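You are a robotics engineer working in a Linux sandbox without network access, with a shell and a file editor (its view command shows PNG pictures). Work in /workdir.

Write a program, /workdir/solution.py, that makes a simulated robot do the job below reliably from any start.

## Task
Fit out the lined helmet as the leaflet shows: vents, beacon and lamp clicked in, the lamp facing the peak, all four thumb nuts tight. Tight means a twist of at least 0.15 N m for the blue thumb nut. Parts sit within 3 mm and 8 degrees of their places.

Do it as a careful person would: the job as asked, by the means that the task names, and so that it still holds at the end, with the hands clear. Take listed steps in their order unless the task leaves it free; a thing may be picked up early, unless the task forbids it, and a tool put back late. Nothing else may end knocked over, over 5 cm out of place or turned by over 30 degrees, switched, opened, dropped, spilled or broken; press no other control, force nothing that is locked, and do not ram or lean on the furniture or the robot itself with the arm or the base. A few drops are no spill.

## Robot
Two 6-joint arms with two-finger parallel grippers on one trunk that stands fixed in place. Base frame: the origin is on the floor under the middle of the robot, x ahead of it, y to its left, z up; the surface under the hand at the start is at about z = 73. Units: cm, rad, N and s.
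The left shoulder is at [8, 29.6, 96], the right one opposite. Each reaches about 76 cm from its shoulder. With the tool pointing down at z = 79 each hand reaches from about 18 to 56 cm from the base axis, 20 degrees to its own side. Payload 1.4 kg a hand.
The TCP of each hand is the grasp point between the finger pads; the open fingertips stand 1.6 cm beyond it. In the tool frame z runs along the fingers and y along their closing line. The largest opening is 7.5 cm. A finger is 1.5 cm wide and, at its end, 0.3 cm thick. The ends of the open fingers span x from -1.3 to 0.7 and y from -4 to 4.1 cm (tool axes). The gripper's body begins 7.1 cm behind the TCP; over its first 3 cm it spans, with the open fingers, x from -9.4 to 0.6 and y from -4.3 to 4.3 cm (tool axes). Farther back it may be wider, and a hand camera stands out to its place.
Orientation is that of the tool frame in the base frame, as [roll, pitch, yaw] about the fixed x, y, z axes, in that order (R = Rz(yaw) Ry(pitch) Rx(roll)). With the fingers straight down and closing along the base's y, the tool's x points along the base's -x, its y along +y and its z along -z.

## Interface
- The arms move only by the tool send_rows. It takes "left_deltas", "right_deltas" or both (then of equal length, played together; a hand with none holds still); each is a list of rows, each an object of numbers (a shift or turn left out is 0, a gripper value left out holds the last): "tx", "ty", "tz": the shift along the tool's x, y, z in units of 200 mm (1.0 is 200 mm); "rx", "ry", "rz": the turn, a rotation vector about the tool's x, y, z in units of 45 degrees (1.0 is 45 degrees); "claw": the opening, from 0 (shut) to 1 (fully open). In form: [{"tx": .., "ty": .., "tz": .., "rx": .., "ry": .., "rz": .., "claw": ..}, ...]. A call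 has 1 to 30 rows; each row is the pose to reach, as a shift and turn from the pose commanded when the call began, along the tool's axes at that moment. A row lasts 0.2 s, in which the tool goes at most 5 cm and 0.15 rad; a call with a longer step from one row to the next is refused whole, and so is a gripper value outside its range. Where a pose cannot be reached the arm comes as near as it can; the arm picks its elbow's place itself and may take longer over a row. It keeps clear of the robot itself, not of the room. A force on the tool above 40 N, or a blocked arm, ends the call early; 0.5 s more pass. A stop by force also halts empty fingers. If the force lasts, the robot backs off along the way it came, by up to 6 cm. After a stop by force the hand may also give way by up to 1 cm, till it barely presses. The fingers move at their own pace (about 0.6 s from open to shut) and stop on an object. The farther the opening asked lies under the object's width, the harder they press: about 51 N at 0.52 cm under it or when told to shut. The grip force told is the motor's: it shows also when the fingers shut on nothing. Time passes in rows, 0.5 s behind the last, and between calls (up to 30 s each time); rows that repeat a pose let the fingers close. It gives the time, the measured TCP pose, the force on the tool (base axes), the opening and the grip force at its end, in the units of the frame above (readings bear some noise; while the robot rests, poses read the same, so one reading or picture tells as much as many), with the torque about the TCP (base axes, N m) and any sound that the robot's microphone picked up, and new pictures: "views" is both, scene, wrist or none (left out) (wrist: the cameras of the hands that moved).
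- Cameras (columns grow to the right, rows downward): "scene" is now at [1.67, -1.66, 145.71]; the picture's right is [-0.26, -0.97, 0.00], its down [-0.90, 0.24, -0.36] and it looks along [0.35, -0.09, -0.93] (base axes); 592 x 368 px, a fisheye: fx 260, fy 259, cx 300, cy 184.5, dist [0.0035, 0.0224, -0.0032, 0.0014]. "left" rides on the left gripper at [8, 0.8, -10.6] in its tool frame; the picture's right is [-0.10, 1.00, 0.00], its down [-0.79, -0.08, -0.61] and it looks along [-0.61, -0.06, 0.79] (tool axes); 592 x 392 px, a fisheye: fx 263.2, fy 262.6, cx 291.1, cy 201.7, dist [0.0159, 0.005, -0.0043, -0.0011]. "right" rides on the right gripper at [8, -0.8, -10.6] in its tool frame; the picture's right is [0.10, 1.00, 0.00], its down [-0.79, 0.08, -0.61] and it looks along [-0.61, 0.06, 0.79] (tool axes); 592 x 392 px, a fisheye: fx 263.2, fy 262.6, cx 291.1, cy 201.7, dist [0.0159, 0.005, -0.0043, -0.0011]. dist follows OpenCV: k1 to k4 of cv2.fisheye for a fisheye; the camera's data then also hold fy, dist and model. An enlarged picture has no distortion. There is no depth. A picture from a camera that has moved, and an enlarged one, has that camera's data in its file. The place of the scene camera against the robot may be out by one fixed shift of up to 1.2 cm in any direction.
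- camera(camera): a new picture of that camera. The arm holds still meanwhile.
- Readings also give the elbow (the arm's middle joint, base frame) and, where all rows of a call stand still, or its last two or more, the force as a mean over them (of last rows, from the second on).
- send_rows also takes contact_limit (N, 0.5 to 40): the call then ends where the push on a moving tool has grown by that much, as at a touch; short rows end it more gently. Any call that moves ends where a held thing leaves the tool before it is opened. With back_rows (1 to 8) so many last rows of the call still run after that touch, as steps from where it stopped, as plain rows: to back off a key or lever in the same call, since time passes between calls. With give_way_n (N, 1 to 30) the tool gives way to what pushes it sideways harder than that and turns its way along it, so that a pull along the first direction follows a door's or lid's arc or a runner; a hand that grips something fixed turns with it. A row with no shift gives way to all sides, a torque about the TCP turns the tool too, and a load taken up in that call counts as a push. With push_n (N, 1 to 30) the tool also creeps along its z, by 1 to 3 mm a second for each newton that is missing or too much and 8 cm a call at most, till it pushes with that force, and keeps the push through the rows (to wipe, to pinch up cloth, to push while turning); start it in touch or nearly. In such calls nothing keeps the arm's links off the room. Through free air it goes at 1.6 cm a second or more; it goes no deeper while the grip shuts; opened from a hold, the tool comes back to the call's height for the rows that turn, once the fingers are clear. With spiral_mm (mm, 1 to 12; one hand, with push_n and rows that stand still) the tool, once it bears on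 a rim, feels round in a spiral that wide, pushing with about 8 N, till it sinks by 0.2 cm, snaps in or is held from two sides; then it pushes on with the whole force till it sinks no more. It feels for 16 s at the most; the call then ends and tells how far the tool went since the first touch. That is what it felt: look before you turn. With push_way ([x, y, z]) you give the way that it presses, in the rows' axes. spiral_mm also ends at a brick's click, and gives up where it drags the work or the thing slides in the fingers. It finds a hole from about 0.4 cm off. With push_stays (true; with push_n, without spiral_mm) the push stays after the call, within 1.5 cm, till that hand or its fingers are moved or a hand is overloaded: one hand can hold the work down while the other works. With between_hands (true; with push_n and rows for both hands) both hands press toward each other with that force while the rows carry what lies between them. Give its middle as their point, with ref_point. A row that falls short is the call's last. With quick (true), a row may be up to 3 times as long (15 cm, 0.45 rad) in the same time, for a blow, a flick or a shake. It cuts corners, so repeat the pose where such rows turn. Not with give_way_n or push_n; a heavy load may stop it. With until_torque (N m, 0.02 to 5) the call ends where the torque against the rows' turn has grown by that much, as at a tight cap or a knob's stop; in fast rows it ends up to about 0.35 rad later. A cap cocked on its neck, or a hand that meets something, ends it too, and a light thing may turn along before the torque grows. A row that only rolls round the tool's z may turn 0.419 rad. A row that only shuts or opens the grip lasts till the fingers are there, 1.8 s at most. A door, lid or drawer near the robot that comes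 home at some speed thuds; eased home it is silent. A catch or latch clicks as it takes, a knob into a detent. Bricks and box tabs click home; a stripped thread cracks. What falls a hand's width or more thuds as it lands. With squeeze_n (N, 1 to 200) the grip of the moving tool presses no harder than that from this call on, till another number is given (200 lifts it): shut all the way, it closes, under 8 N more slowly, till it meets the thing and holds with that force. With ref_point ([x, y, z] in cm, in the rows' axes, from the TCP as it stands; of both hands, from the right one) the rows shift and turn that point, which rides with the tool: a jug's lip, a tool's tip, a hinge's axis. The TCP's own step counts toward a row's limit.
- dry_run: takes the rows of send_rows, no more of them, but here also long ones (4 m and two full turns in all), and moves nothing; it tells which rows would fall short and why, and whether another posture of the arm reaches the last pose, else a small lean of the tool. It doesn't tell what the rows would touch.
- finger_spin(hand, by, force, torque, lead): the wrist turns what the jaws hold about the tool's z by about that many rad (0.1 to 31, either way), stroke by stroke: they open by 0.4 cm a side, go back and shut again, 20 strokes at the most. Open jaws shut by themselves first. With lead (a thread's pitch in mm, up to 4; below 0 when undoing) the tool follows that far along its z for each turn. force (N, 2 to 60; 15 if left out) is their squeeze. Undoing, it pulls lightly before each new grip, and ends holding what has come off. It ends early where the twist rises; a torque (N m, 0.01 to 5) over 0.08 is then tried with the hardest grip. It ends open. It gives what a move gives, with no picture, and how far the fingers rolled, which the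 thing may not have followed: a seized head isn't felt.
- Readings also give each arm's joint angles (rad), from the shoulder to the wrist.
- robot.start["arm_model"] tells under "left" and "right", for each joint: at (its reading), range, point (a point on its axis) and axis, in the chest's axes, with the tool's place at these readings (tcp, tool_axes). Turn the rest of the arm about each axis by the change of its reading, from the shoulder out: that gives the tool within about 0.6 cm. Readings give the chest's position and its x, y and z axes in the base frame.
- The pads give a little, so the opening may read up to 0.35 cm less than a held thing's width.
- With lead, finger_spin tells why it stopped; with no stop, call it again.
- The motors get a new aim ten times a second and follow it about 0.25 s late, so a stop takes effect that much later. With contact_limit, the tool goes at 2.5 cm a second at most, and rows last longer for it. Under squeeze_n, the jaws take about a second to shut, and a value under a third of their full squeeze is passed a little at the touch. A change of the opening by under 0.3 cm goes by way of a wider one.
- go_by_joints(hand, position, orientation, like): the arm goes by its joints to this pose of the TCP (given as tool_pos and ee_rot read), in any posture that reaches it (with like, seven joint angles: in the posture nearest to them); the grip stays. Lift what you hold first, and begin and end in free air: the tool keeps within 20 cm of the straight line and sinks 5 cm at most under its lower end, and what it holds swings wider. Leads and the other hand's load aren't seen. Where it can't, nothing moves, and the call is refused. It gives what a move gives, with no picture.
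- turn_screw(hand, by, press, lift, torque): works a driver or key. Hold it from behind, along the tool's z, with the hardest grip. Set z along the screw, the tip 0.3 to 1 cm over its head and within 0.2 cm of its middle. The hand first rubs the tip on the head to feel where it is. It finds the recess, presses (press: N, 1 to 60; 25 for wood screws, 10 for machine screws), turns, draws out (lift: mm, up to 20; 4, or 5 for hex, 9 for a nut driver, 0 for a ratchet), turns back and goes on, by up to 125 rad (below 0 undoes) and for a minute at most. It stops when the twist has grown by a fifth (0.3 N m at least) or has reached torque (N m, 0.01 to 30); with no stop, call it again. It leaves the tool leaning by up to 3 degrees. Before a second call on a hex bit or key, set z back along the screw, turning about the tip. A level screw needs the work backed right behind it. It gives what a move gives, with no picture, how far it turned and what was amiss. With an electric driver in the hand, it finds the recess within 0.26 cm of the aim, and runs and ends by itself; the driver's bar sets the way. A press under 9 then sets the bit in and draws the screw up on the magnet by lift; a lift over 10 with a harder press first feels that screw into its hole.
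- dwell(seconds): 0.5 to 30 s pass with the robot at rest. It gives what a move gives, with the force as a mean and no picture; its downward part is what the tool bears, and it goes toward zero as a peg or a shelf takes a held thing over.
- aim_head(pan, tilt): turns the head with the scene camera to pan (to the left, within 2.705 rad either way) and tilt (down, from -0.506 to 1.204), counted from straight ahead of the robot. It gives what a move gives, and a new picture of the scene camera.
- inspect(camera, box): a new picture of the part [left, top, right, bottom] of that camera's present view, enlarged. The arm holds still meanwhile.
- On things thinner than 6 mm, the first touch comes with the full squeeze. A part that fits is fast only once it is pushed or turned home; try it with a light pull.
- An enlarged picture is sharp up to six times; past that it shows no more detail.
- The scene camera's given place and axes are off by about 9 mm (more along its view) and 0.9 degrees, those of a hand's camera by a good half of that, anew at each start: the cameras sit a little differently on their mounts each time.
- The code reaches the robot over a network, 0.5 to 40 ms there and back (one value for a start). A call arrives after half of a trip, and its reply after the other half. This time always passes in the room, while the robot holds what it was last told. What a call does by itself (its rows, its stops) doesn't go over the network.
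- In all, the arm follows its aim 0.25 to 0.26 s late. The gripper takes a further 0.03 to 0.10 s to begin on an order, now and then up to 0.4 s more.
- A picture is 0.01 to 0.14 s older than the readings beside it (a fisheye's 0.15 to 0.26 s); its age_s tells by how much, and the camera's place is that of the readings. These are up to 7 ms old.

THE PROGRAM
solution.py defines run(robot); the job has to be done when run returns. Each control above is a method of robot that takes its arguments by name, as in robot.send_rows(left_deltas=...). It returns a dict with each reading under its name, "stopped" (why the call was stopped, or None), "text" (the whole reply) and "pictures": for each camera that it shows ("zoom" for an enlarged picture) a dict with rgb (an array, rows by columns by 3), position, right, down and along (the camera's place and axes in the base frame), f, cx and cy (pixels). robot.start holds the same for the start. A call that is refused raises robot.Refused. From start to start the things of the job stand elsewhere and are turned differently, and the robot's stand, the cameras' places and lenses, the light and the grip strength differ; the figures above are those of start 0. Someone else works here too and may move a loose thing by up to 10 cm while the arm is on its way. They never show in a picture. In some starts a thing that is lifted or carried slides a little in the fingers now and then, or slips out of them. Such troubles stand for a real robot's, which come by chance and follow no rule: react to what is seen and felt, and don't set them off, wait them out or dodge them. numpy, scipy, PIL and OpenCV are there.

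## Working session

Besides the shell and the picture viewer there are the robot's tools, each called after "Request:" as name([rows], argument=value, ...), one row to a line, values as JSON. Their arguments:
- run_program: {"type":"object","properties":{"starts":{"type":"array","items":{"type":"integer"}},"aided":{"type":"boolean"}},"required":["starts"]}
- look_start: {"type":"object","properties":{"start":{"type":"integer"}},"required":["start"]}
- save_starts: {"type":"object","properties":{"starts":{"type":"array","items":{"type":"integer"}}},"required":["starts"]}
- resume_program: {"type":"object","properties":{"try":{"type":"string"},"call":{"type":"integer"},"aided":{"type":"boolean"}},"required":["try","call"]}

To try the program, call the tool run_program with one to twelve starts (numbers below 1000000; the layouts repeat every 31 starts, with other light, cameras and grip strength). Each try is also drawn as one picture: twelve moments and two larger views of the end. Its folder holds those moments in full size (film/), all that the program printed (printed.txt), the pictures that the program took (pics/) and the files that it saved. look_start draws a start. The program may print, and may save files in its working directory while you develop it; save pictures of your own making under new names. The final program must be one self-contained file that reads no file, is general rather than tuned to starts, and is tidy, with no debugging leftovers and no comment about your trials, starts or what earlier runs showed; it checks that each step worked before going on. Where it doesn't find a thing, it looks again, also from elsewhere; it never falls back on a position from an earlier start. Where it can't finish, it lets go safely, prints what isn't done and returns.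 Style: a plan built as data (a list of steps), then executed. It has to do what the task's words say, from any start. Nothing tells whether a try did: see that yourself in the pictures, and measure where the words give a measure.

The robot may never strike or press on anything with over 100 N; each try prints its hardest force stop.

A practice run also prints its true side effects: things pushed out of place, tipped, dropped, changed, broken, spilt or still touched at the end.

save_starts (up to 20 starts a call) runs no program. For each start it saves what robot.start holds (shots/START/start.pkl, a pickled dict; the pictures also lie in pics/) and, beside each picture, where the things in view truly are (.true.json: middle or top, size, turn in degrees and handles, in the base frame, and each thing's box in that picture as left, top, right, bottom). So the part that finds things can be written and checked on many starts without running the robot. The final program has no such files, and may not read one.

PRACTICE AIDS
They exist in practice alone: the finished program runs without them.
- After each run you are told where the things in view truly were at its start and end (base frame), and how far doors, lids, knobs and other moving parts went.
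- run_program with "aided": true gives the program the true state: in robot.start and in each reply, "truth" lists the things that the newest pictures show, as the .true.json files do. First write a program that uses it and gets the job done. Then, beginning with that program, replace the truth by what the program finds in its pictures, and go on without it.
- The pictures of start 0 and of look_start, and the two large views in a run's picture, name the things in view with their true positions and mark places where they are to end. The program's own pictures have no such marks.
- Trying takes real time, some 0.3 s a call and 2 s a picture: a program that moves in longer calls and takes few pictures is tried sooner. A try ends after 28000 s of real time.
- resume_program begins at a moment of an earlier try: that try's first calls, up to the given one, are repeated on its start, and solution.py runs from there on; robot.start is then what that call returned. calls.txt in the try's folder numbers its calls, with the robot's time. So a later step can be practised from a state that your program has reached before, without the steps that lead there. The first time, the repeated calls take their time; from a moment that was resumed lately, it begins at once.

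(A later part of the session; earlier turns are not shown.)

```bash
cd /workdir && cat src/h_*.py src/i_*.py src/j_*.py
```

```text
# ---------------------------------------------------------------------------- handling parts

def refit(thing, picture, spread, blockers, axes=np.eye(3), start=None):
    """Fits a part near its known pose. The spread holds for its middle."""
    middle = pose(thing.kind.middle)
    fit = fit_edges(moved(thing.kind.shape, inv(middle)), thing.frame @ middle, [picture], spread, axes, blockers,
                    start=None if start is None else start @ middle)
    return Fit(fit.frame @ inv(middle), fit.support, fit.edges)


def settled(thing, frame):
    """A part's newly found pose, spun like its old one and laid flat where it nearly lies so."""
    kind = thing.kind
    turn = kind.like(frame[:3, :3], thing.frame[:3, :3])
    if norm(rotvec(kind.topple(turn))) < 5 * DEG:
        turn = kind.topple(turn) @ turn
    return pose(carry(frame, kind.middle), turn) @ pose(-kind.middle)


def widest(arm, tool, width, obstacles, most=AMPLE):
    """The widest opening that leaves the fingers room at a pose."""
    openings = width + np.linspace(most, SNUG, 7)
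    room = arm.room(np.tile(arm.solve(tool)[0], (7, 1)), openings, obstacles, 0.4)
    return openings[np.argmax(room >= np.minimum(room[-1], 0.4) - 0.03)]


def approach(bench, transfer, seat):
    """Brings a hand over a part and looks at it. Plans anew as long as it lies otherwise than thought."""
    thing = transfer.thing
    for _ in range(4):
        arm, tool = transfer.arm, thing.frame @ transfer.grasp
        bench.park(but=arm)
        arm.go(shifted(tool, 4 * way_back(tool)), bench.obstacles(arm), transfer.width + AMPLE)
        picture = arm.look(ball(thing.middle, thing.kind.radius + 1.5))
        blockers = bench.tall_things() + fingers(arm.tool, arm.opening)
        fit = locate(thing.kind, [view for view in (thing.picture, picture) if view], thing.middle, 1.5, blockers)
        if fit.support < 0.45:
            bench.loose.remove(thing)
            raise Trouble(f"the {thing.kind.name} is not where it was seen")
        frame = grounded(thing.kind, settled(thing, fit.frame), picture.eye)
        change, thing.frame = step_between(thing.frame, frame), frame
        if norm(change[:3]) < 0.8 and norm(change[3:]) < 8 * DEG and arm.solve(frame @ transfer.grasp)[1] > 0.04:
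            return transfer
        thing.picture = picture
        transfer = plan_transfer(bench, thing, seat)
        if np.isinf(transfer.cost):
            break
    raise Trouble(f"no grasp found for the {thing.kind.name}")


def pick(bench, transfer):
    arm, thing, kind = transfer.arm, transfer.thing, transfer.thing.kind
    bench.loose.remove(thing)
    tool = thing.frame @ transfer.grasp
    opening = widest(arm, tool, transfer.width, bench.obstacles(arm))
    arm.glide(shifted(tool, 1.8 * way_back(tool)), opening=opening)
    for stage in range(4):
        picture = arm.look(ball(thing.middle, kind.radius + 0.5))
        fit = refit(thing, picture, (0.3, 0.3, 0.1, 0.03, 0.03, 0.05), fingers(arm.tool, arm.opening) + SURFACES[1:])
        if fit.support < 0.4:
            raise Trouble(f"the {kind.name} has moved")
        frame = settled(thing, fit.frame)
        tool, thing.frame = frame @ transfer.grasp, grounded(kind, frame, picture.eye)
        gap = carry(tool, PAD) - carry(arm.tool, PAD)
        if stage == 0:
            arm.glide(shifted(tool, 0.05 * Z), pace=0.4)
        elif norm(gap) > 0.17 and stage < 3:
            arm.inch(carry(arm.tool, PAD), gap, [1, 3, 4])
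        else:
            break
    arm.grip(0, squeeze=12)
    arm.grip(0)
    if abs(arm.opening + 0.15 - transfer.width) > 0.4:
        arm.grip(opening)
        raise Trouble(f"the fingers missed the {kind.name}")
    arm.load, arm.taken_at = Thing(kind, shifted(inv(transfer.grasp), gap @ arm.tool[:3, :3] * (1, 0, 1))), tool
    arm.back_off(4 * way_back(tool))
    check_load(arm)


def let_go(bench, arm, way):
    arm.glide(arm.tool)
    arm.load = None
    arm.grip(arm.opening + 0.45)
    arm.grip(widest(arm, arm.tool, arm.opening - 0.3, bench.obstacles(arm)) + 0.1)
    arm.back_off(way)


def set_down(bench, arm, tool):
    """Puts the held part on the bench, with the tool as near to a pose as the bench lets it."""
    lowest = np.r_[carry(arm.load.frame, arm.load.kind.points), hand_balls(arm.opening)[0]]
    tool = shifted(tool, -Z * clearances(SURFACES, carry(tool, lowest), 0).min())
    arm.go(shifted(tool, 3.5 * way_back(tool)), bench.obstacles(arm))
    arm.glide(shifted(tool, 0.6 * Z))
    arm.glide(shifted(tool, -0.1 * Z), pace=0.2)
    thing = Thing(arm.load.kind, tool @ arm.load.frame)
    let_go(bench, arm, 4 * way_back(tool))
    bench.loose.append(thing)


def check_load(arm):
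    """Looks how the part sits in the fingers now. A part that is gone is no longer the arm's load."""
    kind, tool = arm.load.kind, arm.tool
    thing, blockers = Thing(kind, tool @ arm.load.frame), fingers(tool, arm.opening)
    picture = arm.look(ball(thing.middle, kind.radius + 0.5))
    fit = refit(thing, picture, (0.12, 0.05, 0.12, 0.01, 0.04, 0.01), blockers, tool[:3, :3])
    if fit.support < 0.75:
        patch = Patch(picture, kind, thing.middle, 1.5, blockers)
        turn = max(about(tool[:3, 1], range(-60, 61, 6)) @ thing.frame[:3, :3], key=lambda turn: patch.match(turn)[0])
        start = pose(picture.eye + patch.range * patch.match(turn)[1] - turn @ kind.middle, turn)
        slid = refit(thing, picture, (1, 0.05, 1, 0.02, 0.4, 0.02), blockers, tool[:3, :3], start)
        fit = slid if slid.support > fit.support + 0.05 else fit
    if fit.support < 0.35 or arm.opening < 0.5:
        arm.load = None
        raise Trouble(f"the {kind.name} slipped out of the fingers")
    arm.load.frame = inv(tool) @ fit.frame


# ---------------------------------------------------------------------------- fitting parts

THREAD_LENGTH = 0.47
TIGHT, IDLE_TWIST = 0.15, 0.04


def sight_helmet(bench, arm, focus, blockers=()):
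    """Where the hand's camera finds the helmet, and the picture, which also shows a point of it."""
    picture = arm.look(carry(bench.helmet, np.r_[ball(focus, 2), CROWN + circle(8) * (6.5, 5, 0)]))
    blockers = [*blockers, *fingers(arm.tool, arm.opening), *(moved(arm.load.shape, arm.tool) if arm.load else [])]
    spread = np.array([0.15, 0.15, 0.1, 0.003, 0.003, 0.008])
    fit = fit_helmet([picture], bench.helmet, bench.fitted, spread, blockers)
    if fit.edges < 25:
        return bench.helmet, picture
    for shift in 0.35 * circle(7) @ picture.frame[:3, :3].T:
        if fit.support < 0.72:
            other = fit_helmet([picture], shifted(bench.helmet, shift), bench.fitted, 2 * spread, blockers)
            fit = other if other.support > fit.support + 0.08 else fit
    if fit.support < 0.4:
        raise Trouble("the helmet is not made out from the hand")
    if fit.support > 0.6 and fit.edges > 200:
        bench.helmet = levelled(fit.frame)
    return fit.frame, picture


def offset(bench, arm, target):
    """From the held part to its place on the helmet, as the hand's camera sees it."""
    helmet, _ = sight_helmet(bench, arm, target[:3, 3])
    return (helmet @ target - arm.tool @ arm.load.frame)[:3, 3]


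def line_up(bench, arm, target, depth):
    """Brings the held part just over its seat, then lowers it into the mouth with the shoulder alone."""
    arm.glide(shifted(bench.helmet @ target, (depth + 0.45) * Z) @ inv(arm.load.frame), pace=0.4)
    for tolerance in (0.05, 0.06, 0.07, 0.08, 0.09, 0.1, 0.12, np.inf):
        gap = offset(bench, arm, target) + depth * Z
        place = carry(arm.tool, arm.load.frame[:3, 3])
        rise = arm.levers(place)[1] / arm.levers(place)[1, 2]
        aside = gap - rise * gap[2]
        if gap[2] > -0.06 and tolerance < 1:
            arm.inch(place, rise * (gap[2] + 0.35), [1])
        elif norm(aside) > tolerance:
            arm.inch(place, aside, [1, 3, 4])
        else:
            break
    arm.inch(place, rise * (gap[2] - 0.35), [1])


def lower_in(bench, arm, target, depth, height):
    """Feeds the held part into its seat till it stands no higher than so far over it. Gives the way that is left."""
    for aside in (np.zeros(3), np.zeros(3), *0.15 * circle(5)):
        check_load(arm)
        line_up(bench, arm, shifted(target, aside), depth)
        gap, stirs = offset(bench, arm, target), 0
        while stirs < 3:
            arm.glide(shifted(arm.tool, np.maximum(gap, (-9, -9, -0.6))), pace=0.2, press=1)
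            before, gap = gap, offset(bench, arm, target)
            if gap[2] > -height and norm(gap[:2]) < 0.25:
                return gap
            if gap[2] < before[2] + 0.2:
                stirs += 1
                loop = circle(8) * (0.1 + 0.08 * stirs) + gap * (1, 1, 0)
                arm.follow(shifted(arm.tool, loop), press=1.5)
        arm.back_off((gap[2] + depth + 1) * Z)
    raise Trouble(f"the {arm.load.kind.name} does not go into its seat")


def leave_fitted(bench, arm, target):
    """Lets go of a part on the helmet."""
    thing = Thing(arm.load.kind, target)
    let_go(bench, arm, 2.5 * Z)
    bench.fitted.append(thing)
    return thing


def measure(bench, arm, thing, spread):
    """The pose of a fitted part on the helmet, and the helmet's pose, as the hand's camera sees them."""
    bench.fitted.remove(thing)
    try:
        helmet, picture = sight_helmet(bench, arm, thing.middle, [thing.hull.moved(bench.helmet)])
    finally:
        bench.fitted.append(thing)
    fit = refit(Thing(thing.kind, helmet @ thing.frame), picture, spread,
                fingers(arm.tool, arm.opening) + moved(bench.tall_things(but=thing), helmet @ inv(bench.helmet)))
    if fit.support < 0.35:
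        raise Trouble(f"the {thing.kind.name} is not seen in its place")
    return inv(helmet) @ fit.frame, helmet


def click_in(bench, arm, target, seat):
    """Presses a vent, the beacon or the lamp home. If it does not click, the fingers take it higher up."""
    arm.heard = ""
    gap = lower_in(bench, arm, target, seat.depth, seat.depth - 0.05)
    for forces in ((9, 13), (10, 14, 17), (12, 16, 20)):
        home = shifted(arm.tool, gap)
        for force in forces:
            if "snap" not in arm.heard:
                arm.glide(home, pace=0.2, press=force)
        arm.glide(shifted(home, (arm.tool - home)[:3, 3]))
        if "snap" in arm.heard:
            break
        arm.grip(arm.opening + 0.7)
        arm.glide(shifted(arm.tool, 0.25 * Z))
        arm.load.frame = shifted(arm.load.frame, -0.25 * arm.tool[2, :3])
        arm.grip(0)
        check_load(arm)
        gap = offset(bench, arm, target)
    else:
        arm.glide(shifted(arm.tool, 0.6 * Z), pace=0.2)
        if offset(bench, arm, target)[2] < -0.12:
            raise Trouble(f"the {arm.load.kind.name} did not click in")
    leave_fitted(bench, arm, target)


def put_on_studs(bench, arm, target, seat):
    """Lays the rail or the peak over its two studs."""
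    gap = lower_in(bench, arm, target, seat.depth, 0.5)
    arm.glide(shifted(arm.tool, gap), pace=0.2, press=1)
    leave_fitted(bench, arm, target)


def start_nut(bench, arm, target, seat):
    """Sets a thumb nut on its stud."""
    lower_in(bench, arm, target, seat.depth, (THREAD_LENGTH + seat.depth) / 2)
    leave_fitted(bench, arm, shifted(seat.frame, THREAD_LENGTH * Z))


def tighten(bench, seat):
    """Runs a thumb nut down stroke by stroke, till it twists back clearly harder than is asked for."""
    nut = bench.fitted_at(seat)
    arm, stroke = plan_stroke(bench, nut, seat)
    bench.park(but=arm)
    tools, last = bench.helmet @ seat.frame @ stroke, len(stroke) - 1
    opening = min(widest(arm, tool, 2.2, bench.obstacles(arm, but=nut), 1.4) for tool in tools)
    arm.go(shifted(tools[0], (seat.depth + 1.2) * Z), bench.obstacles(arm), opening)
    for _ in range(16):
        seen, helmet = measure(bench, arm, nut, (0.03, 0.03, 0.2, 0.03, 0.03, 0.03))
        height = seen[2, 3] - seat.frame[2, 3]
        nut.frame = shifted(seat.frame, np.clip(height, 0, THREAD_LENGTH) * Z)
        tools = helmet @ pose(seen[:3, 3]) @ stroke
        arm.glide(tools[0], pace=0.4)
        for _ in range(round(np.clip(7 * height, 0.7, 1.5) * 360 / (last * STROKE_STEP))):
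            arm.grip(0)
            at, twist, press = 0, 0, 2 * (height > THREAD_LENGTH - 0.07)
            while at < last and twist < 2 * TIGHT:
                onward = min(at + (last if height > 0.22 else 4 if twist < 0.7 * TIGHT else 1), last)
                arm.follow(tools[at + 1:onward + 1], press=press)
                at, twist = onward, arm.twist() - IDLE_TWIST
            if twist >= 2 * TIGHT and height <= 0.22:
                let_go(bench, arm, 2.5 * Z)
                return
            if press:
                arm.glide(arm.tool)
            arm.grip(opening)
            arm.follow(tools[at - 1::-1])
            if twist > 3 * TIGHT:
                break
    raise Trouble("the thumb nut does not get tight")


# ---------------------------------------------------------------------------- the job

def install(bench, kind, seat, finish):
    """Fetches a part, setting it down and taking it anew as often as needed, and puts it in its seat."""
    if bench.fitted_at(seat):
        return
    for _ in range(8):
        transfer = choose_transfer(bench, kind, seat)
        if transfer is None:
            if not bench.missing(kind):
                raise Trouble(f"no hand can take the {kind.name}")
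            search(bench, kind)
            continue
        transfer = approach(bench, transfer, seat)
        arm = transfer.arm
        pick(bench, transfer)
        if transfer.to_seat:
            over = shifted(bench.helmet @ transfer.target, (seat.depth + 1.1) * Z)
            arm.go(over @ inv(arm.load.frame), bench.obstacles(arm))
            finish(bench, arm, transfer.target, seat)
            return
        set_down(bench, arm, transfer.target @ inv(arm.load.frame))
    raise Trouble(f"the {kind.name} could not be brought into a grasp that fits")


@dataclass
class Step:
    title: str
    skill: object
    details: tuple


def fitting(title, kind, place, depth, finish):
    return Step(title, install, (kind, Seat(pose(place, about(Z, 0 if kind.is_round else -90)), depth), finish))


def screwing(title, place):
    seat = Seat(pose(place), 0.9)
    return Step(f"set on the {title}", install, (NUT, seat, start_nut)), Step(f"tighten the {title}", tighten, (seat,))


PLAN = [
    Step("find the helmet and the parts", look_round, ()),
    Step("learn where the left hand truly is", calibrate, ("left",)),
    Step("learn where the right hand truly is", calibrate, ("right",)),
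    fitting("click in the far front vent", VENT, (5.2, -2.8, 14.24), 0.78, click_in),
    fitting("click in the far rear vent", VENT, (5.2, 3.2, 14.24), 0.78, click_in),
    fitting("click in the near front vent", VENT, (-5.2, -2.8, 14.24), 0.78, click_in),
    fitting("click in the near rear vent", VENT, (-5.2, 3.2, 14.24), 0.78, click_in),
    fitting("click in the beacon", BEACON, (0, 9.4, 14.24), 0.78, click_in),
    fitting("lay the rail on its studs", RAIL, (0, 0, 14.8), 1.8, put_on_studs),
    *screwing("rail's rear thumb nut", (0, 4.2, 15.7)),
    *screwing("rail's front thumb nut", (0, -4.2, 15.7)),
    fitting("lay the peak on its studs", PEAK, (0, -9, 13), 2.1, put_on_studs),
    *screwing("peak's far thumb nut", (3.8, -9, 14.2)),
    *screwing("peak's near thumb nut", (-3.8, -9, 14.2)),
    fitting("click in the lamp, facing the peak", LAMP, (0, 0, 15.78), 0.72, click_in),
]


def make_safe(bench):
    """Frees both hands, puts what they hold back on the bench and parks them."""
    for arm in bench.arms:
        arm.rest()
        if arm.opening < 0.5:
            arm.load = None
        if not arm.load and arm.is_gripping:
            arm.grip(arm.opening + 1)
        if carry(arm.tool, PAD)[2] < 22:
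            arm.back_off(3 * Z)
        arm.anchor()
        if arm.load:
            check_load(arm)
            set_down(bench, arm, arm.taken_at)
    bench.park()


def carry_out(bench, step, attempts=6):
    """Does a step, after each mishap from a fresh look. Tells whether it got done."""
    for attempt in range(attempts):
        try:
            if attempt:
                make_safe(bench)
                look_round(bench)
            step.skill(bench, *step.details)
            return True
        except (Trouble, bench.robot.Refused) as trouble:
            print(f"{step.title}: {trouble}")
    return False


def run(robot):
    bench = Bench(robot)
    for number, step in enumerate(PLAN):
        if not carry_out(bench, step):
            print("Not done: " + "; ".join(left.title for left in PLAN[number:]))
            break
    carry_out(bench, Step("clear the hands", make_safe, ()))
```

```bash
cd /workdir && cat dev/dbg.py tools/build.py tools/ed.py tools/off.py tools/hard.py tools/lg.sh; cat /tmp/a.py; ls runs | tail -30
```

```text
import time, pickle, traceback
cv2.setNumThreads(1)
np.set_printoptions(suppress=True,precision=2,linewidth=200,legacy='1.25')
_LOG=open('log.txt','w'); _N=[0,0,0.]; _T0=time.process_time()
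def log(*a): print(f'[{_N[1]} t{_N[2]:.0f} c{time.process_time()-_T0:.0f}]',*a,file=_LOG,flush=True)
class Spy:
    def __init__(s,r): s._r=r; s.start=r.start; s.Refused=r.Refused; s.last=r.start; s.truth=r.start.get('truth')
    def __getattr__(s,n):
        def f(**kw):
            x=getattr(s._r,n)(**kw); _N[1]+=1; _N[2]=x.get('t',_N[2]); s.last=x
            if x.get('truth'): s.truth=x['truth']
            if x.get('stopped'): log('STOP',x['stopped'])
            extra=[l for l in x['text'].split('\n') if any(w in l.lower() for w in ('sound','click','thud','leant','crack','heard','reach','slid','slip'))]
            if extra: log('TEXT',extra)
            return x
        return f
def overlay(p,shape,T,name,blockers=(),size=400):
    P,n,a,b=outline(moved(shape,T),p,blockers)
    if len(P)<3: im=cv2.resize(p.rgb,(size,size))
    else:
        u=p.project(P); c=(u.min(0)+u.max(0))/2; k=size/(np.ptp(u,axis=0).max()*1.3+30)
        im=cv2.warpAffine(p.rgb,np.c_[np.eye(2)*k,size/2-k*c],(size,size),flags=cv2.INTER_CUBIC)
        for x in (u-c)*k+size/2: cv2.circle(im,tuple(int(v) for v in (x*8).round()),7,(0,255,0),-1,cv2.LINE_AA,3)
    cv2.putText(im,f'{_N[0]} {name}',(4,14),0,.5,(255,0,255),1); cv2.imwrite(f'o{_N[0]:03d}.jpg',im[:,:,::-1]); _N[0]+=1; return f'o{_N[0]-1}'
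def wrap(name):
    def deco(g):
        if '.' in name: c,m=name.split('.'); c=globals()[c]; f=getattr(c,m); setattr(c,m,lambda *a,**k:g(f,*a,**k))
        else: f=globals()[name]; globals()[name]=lambda *a,**k:g(f,*a,**k)
    return deco
def desc(kind,T): return f"{kind.name} {carry(T,kind.middle)} tilt {angle(T[:3,2],Z)/DEG:.0f} yaw {np.arctan2(T[1,0],T[0,0])/DEG:.0f}"
def dd(s): return np.r_[s[:3],s[3:]/DEG]
@wrap('locate')
def _(f,kind,pictures,point,search,blockers):
    r=f(kind,pictures,point,search,blockers); log('locate',desc(kind,r.frame),f'sup {r.support:.2f} n{r.edges}',overlay(pictures[-1],kind.shape,r.frame,f'{kind.name} {r.support:.2f}',blockers)); return r
@wrap('seek_helmet')
def _(f,picture,guess,spread,blockers=()):
    r=f(picture,guess,spread,blockers); log('seek_helmet',dd(step_between(guess@pose(CROWN),r.frame@pose(CROWN))),f'sup {r.support:.2f} n{r.edges}',overlay(picture,HELMET,r.frame,f'helmet {r.support:.2f}',blockers)); return r
@wrap('least_squares')
def _(f,*a,**k):
    r=f(*a,**k); least_squares.last=r; return r
@wrap('calibrate')
def _(f,bench,name):
    f(bench,name); arm=bench.arms[name=='right']; r=least_squares.last; v=r.fun[39:].reshape(-1,6)
    log('calib',arm.name,'mount',dd(r.x[:6]),'off',r.x[6:12]/DEG,'shift',r.x[12:15],'sag',r.x[15:]/DEG,'tips',np.abs(r.fun[21:39]).max().round(1),'rms mm',(v[:,:3].std()*.7).round(2),'deg',(v[:,3:].std()*.23).round(2))
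@wrap('plan_transfer')
def _(f,bench,thing,seats):
    r=f(bench,thing,seats)
    if np.isinf(r.cost): log('PLAN none',desc(thing.kind,thing.frame)); return r
    T=thing.frame@r.grasp; U=r.target@r.grasp; pit=lambda T:np.arctan2(-T[2,0],-T[2,2])/DEG
    log('PLAN',desc(thing.kind,thing.frame),r.arm.name,f'w{r.width} cost {r.cost:.1f} pitch {pit(T):.0f}->{pit(U):.0f}','seat' if r.to_seat else 'REST',desc(thing.kind,r.target)); return r
@wrap('refit')
def _(f,thing,picture,spread,blockers,axes=np.eye(3),start=None):
    r=f(thing,picture,spread,blockers,axes,start); m=pose(thing.kind.middle); log(' refit',dd(np.kron(np.eye(2),axes.T)@step_between(thing.frame@m,r.frame@m)),f'sup {r.support:.2f} n{r.edges}',overlay(picture,thing.kind.shape,r.frame,f'refit {r.support:.2f}',blockers)); return r
@wrap('fit_helmet')
def _(f,pictures,guess,fitted,spread,blockers=(),**k):
    r=f(pictures,guess,fitted,spread,blockers,**k)
    if spread[0]<2: log(' helmet',dd(step_between(guess@pose(CROWN),r.frame@pose(CROWN))),f'sup {r.support:.2f} n{r.edges}',overlay(pictures[0],HELMET+[s for t in fitted for s in t.shape],r.frame,f'helmet {r.support:.2f}',blockers))
    return r
@wrap('offset')
def _(f,b,a,t):
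    r=f(b,a,t); log(' offset',r,'F',a.wrench[:3]); return r
@wrap('Arm.inch')
def _(f,arm,point,shift,joints):
    p=carry(inv(arm.tool),point); r=f(arm,point,shift,joints); log(' inch',np.array(shift),'got',carry(arm.tool,p)-point); return r
@wrap('Arm.grip')
def _(f,arm,*a,**k):
    r=f(arm,*a,**k)
    if not _TW: log(' grip',np.round(a,1),k,arm.opening)
_TW=[]
@wrap('Arm.twist')
def _(f,arm):
    r=f(arm)
    if _TW[-1][0]!=_N[1]: _TW.append((_N[1],r,arm.side,arm.joints,arm.aim,arm.wrench,arm.opening))
    return r
@wrap('measure')
def _(f,b,a,thing,spread):
    r=f(b,a,thing,spread); log('measure',thing.kind.name,r[0][:3,3],f'tilt {angle(r[0][:3,2],Z)/DEG:.0f}','tw',' '.join(f'{100*t[1]:.0f}' for t in _TW[measure.k:])); measure.k=len(_TW); return r
measure.k=0
@wrap('plan_stroke')
def _(f,*a):
    arm,S=f(*a); log('STROKE',arm.name,(len(S)-1)*7.5,'pitch',round(np.arctan2(-S[0,2,0],-S[0,2,2])/DEG)); return arm,S
@wrap('tighten')
def _(f,*a):
    _TW.append((0,0)); measure.k=1
    try: f(*a)
    finally: log('END tw',' '.join(f'{100*t[1]:.0f}' for t in _TW[measure.k:])); pickle.dump(_TW[1:],open(f'tw{_N[1]}.pkl','wb')); _TW.clear()
@wrap('carry_out')
def _(f,bench,step,**k):
    n=[i for i,s in enumerate(PLAN) if s is step]; log('STEP',step.title)
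    if n and n[0]>2: save((bench,n[0]))
    step.skill=globals()[step.skill.__name__]; return f(bench,step,**k)
_print=print
def print(*a,**k):
    if not k: log('PRINT',*a)
    _print(*a,**k)
RESUME=None
@wrap('run')
def _(f,robot):
    global Bench,PLAN
    robot=Spy(robot)
    try:
        if RESUME:
            b,n=restore(RESUME,robot)
            for step in PLAN[n:STOP]:
                if not carry_out(b,step): print('Not done',step.title); break
            carry_out(b,Step("clear the hands",make_safe,()))
        else: f(robot)
    except BaseException: log('CRASH',traceback.format_exc()); raise
    log('FIN')
_KINDS={k.name:k for k in (VENT,BEACON,NUT,LAMP,RAIL,PEAK)}
def save(obj,name=None):
    class P(pickle.Pickler):
        def persistent_id(s,o):
            if isinstance(o,Kind): return o.name
            if isinstance(o,Spy): return 'robot'
            if isinstance(o,type) and globals().get(o.__name__) is o and o.__module__==Kind.__module__: return 'class '+o.__name__
    with open(name or f'ck{_N[1]}.pkl','wb') as f: P(f).dump((obj,_N))
def restore(path,robot):
    class U(pickle.Unpickler):
        def persistent_load(s,n): return robot if n=='robot' else globals()[n[6:]] if n.startswith('class ') else _KINDS[n]
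    obj,n=U(open(path,'rb')).load(); _N[:]=n; return obj
#!/usr/bin/env python3
"""build.py [dev files... | runs/X/ckN.pkl[:stop]]: concatenates src/[a-z]_*.py (+ dev wrappers) into solution.py"""
import sys,glob
s=''.join(open(f).read() for f in sorted(glob.glob('/workdir/src/[a-z]_*.py'))).rstrip('\n')+'\n'
for f in sys.argv[1:]:
    if '.pkl' in f: p,_,n=f.partition(':'); s+=f'\nRESUME="/workdir/{p}"; STOP={n or None}\n'
    else: s+='\n\n'+open(f'/workdir/dev/{f}.py').read()
compile(s,'solution.py','exec'); open('/workdir/solution.py','w').write(s); print(len(s.splitlines()),'lines')
def sub(f,*pairs):
    import glob
    f=(glob.glob(f'/workdir/src/{f}_*.py') or [f])[0]; s=open(f).read()
    for a,b in pairs:
        if isinstance(a,tuple):
            assert s.count(a[0])==1,(f,a[0],s.count(a[0])); i=s.index(a[0]); j=s.index(a[1],i+1) if a[1] else len(s); s=s[:i]+b+s[j:]
        else:
            assert s.count(a)==1,(f,a,s.count(a)); s=s.replace(a,b)
    open(f,'w').write(s)
import sys,glob,pickle,time; sys.path.insert(0,'/workdir/tools')
exec(compile(''.join(open(f).read() for f in sorted(glob.glob('/workdir/src/[a-z]_*.py'))),'/workdir/solution.py','exec'))
from mont import mont
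np.set_printoptions(suppress=True,precision=2,linewidth=200,legacy='1.25')
class Fake: start=pickle.load(open('/workdir/shots/0/start.pkl','rb'))
def restore(path,robot=None):
    K={k.name:k for k in (VENT,BEACON,NUT,LAMP,RAIL,PEAK)}
    class U(pickle.Unpickler):
        def persistent_load(s,n): return robot if n=='robot' else globals()[n[6:]] if n.startswith('class ') else K[n]
    return U(open(path,'rb')).load()[0]
def pit(T): return round(np.arctan2(-T[2,0],-T[2,2])/DEG)
exec(open('/workdir/tools/off.py').read())
def up(k,x,y,z=0): return Thing(k,k.lying(np.eye(3),np.array([x,y,z])))
def cases():
    for s,t in [(1,up(VENT,16.5,7.6)),(2,up(VENT,16.9,3.9)),(2,up(NUT,15.5,-7.7)),(7,up(VENT,15.07,4.7)),(9,BEACON),(12,up(VENT,13.9,-5.9)),(12,up(NUT,-19.8,-31.7)),(13,up(NUT,-20.8,-38.4)),(13,up(NUT,-20.3,-6.6)),(14,up(VENT,16.3,9.1)),(14,up(VENT,11.9,30.4,1.2)),(14,RAIL),(15,up(VENT,13.8,-4.1))]:
        b=restore(sorted(glob.glob(f'/workdir/runs/019_start{s}/ck*.pkl'))[0])[0]
        if isinstance(t,Kind): t=b.lying_about(t)[0]
        b.loose=[o for o in b.loose if norm(o.middle-t.middle)>2 and o.middle[2]>0]+[t]; yield s,b,t
def seat_of(k): return [s.details[1] for s in PLAN[3:] if s.details[0] is k][0]
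#!/bin/bash
# lg.sh 018_start4 [regex] [from] [to]
awk -v a=${3:-0} -v b=${4:-99999} '{n=substr($1,2)+0; if($1!~/^\[/)n=m; m=n; if(n>=a&&n<=b)print}' /workdir/runs/$1/log.txt | grep -E "${2:-PRINT|STOP|CRASH|STROKE|END|calib|FIN|thud|reach}" | sed -E 's/ t[0-9]+ c[0-9]+\]/]/; s/ +/ /g; s/\[ /[/g; s/ \]/]/g; s/([ [-])0\.([0-9])/\1.\2/g; s/thumb nut/nut/g' | cut -c1-${W:-200}
exec(open('/workdir/tools/hard.py').read())
for s,b,t in cases():
    o=[]; t0=time.time(); m=t.middle
    for i in range(7):
        if can_take(b,t,np.zeros((1,3)))[0]: o.append(f'OK {plan_transfer(b,t,seat_of(t.kind)).cost:.1f}'); break
        try: v=plan_shove(b,t)
        except Trouble as e: o.append('NONE'); break
        o.append(f'{v.arm.name[0]}{v.way[:2]}o{v.opening}c{v.cost:.1f}t{angle(v.tool[:3,2],-Z)/DEG:.0f}'); t.frame=shifted(t.frame,v.way-.5*unit(v.way))
    print(s,t.kind.name,m[:2],*o,f'{time.time()-t0:.0f}s')
012_start15
013_start15
014_start15
015_start15
016_start15
017_start15
018_start15
018_start4
019_start1
019_start11
019_start12
019_start13
019_start14
019_start15
019_start2
019_start3
019_start7
019_start9
020_start31
020_start33
020_start34
020_start35
020_start36
020_start37
020_start39
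020_start40
020_start41
020_start43
020_start44
020_start45
```

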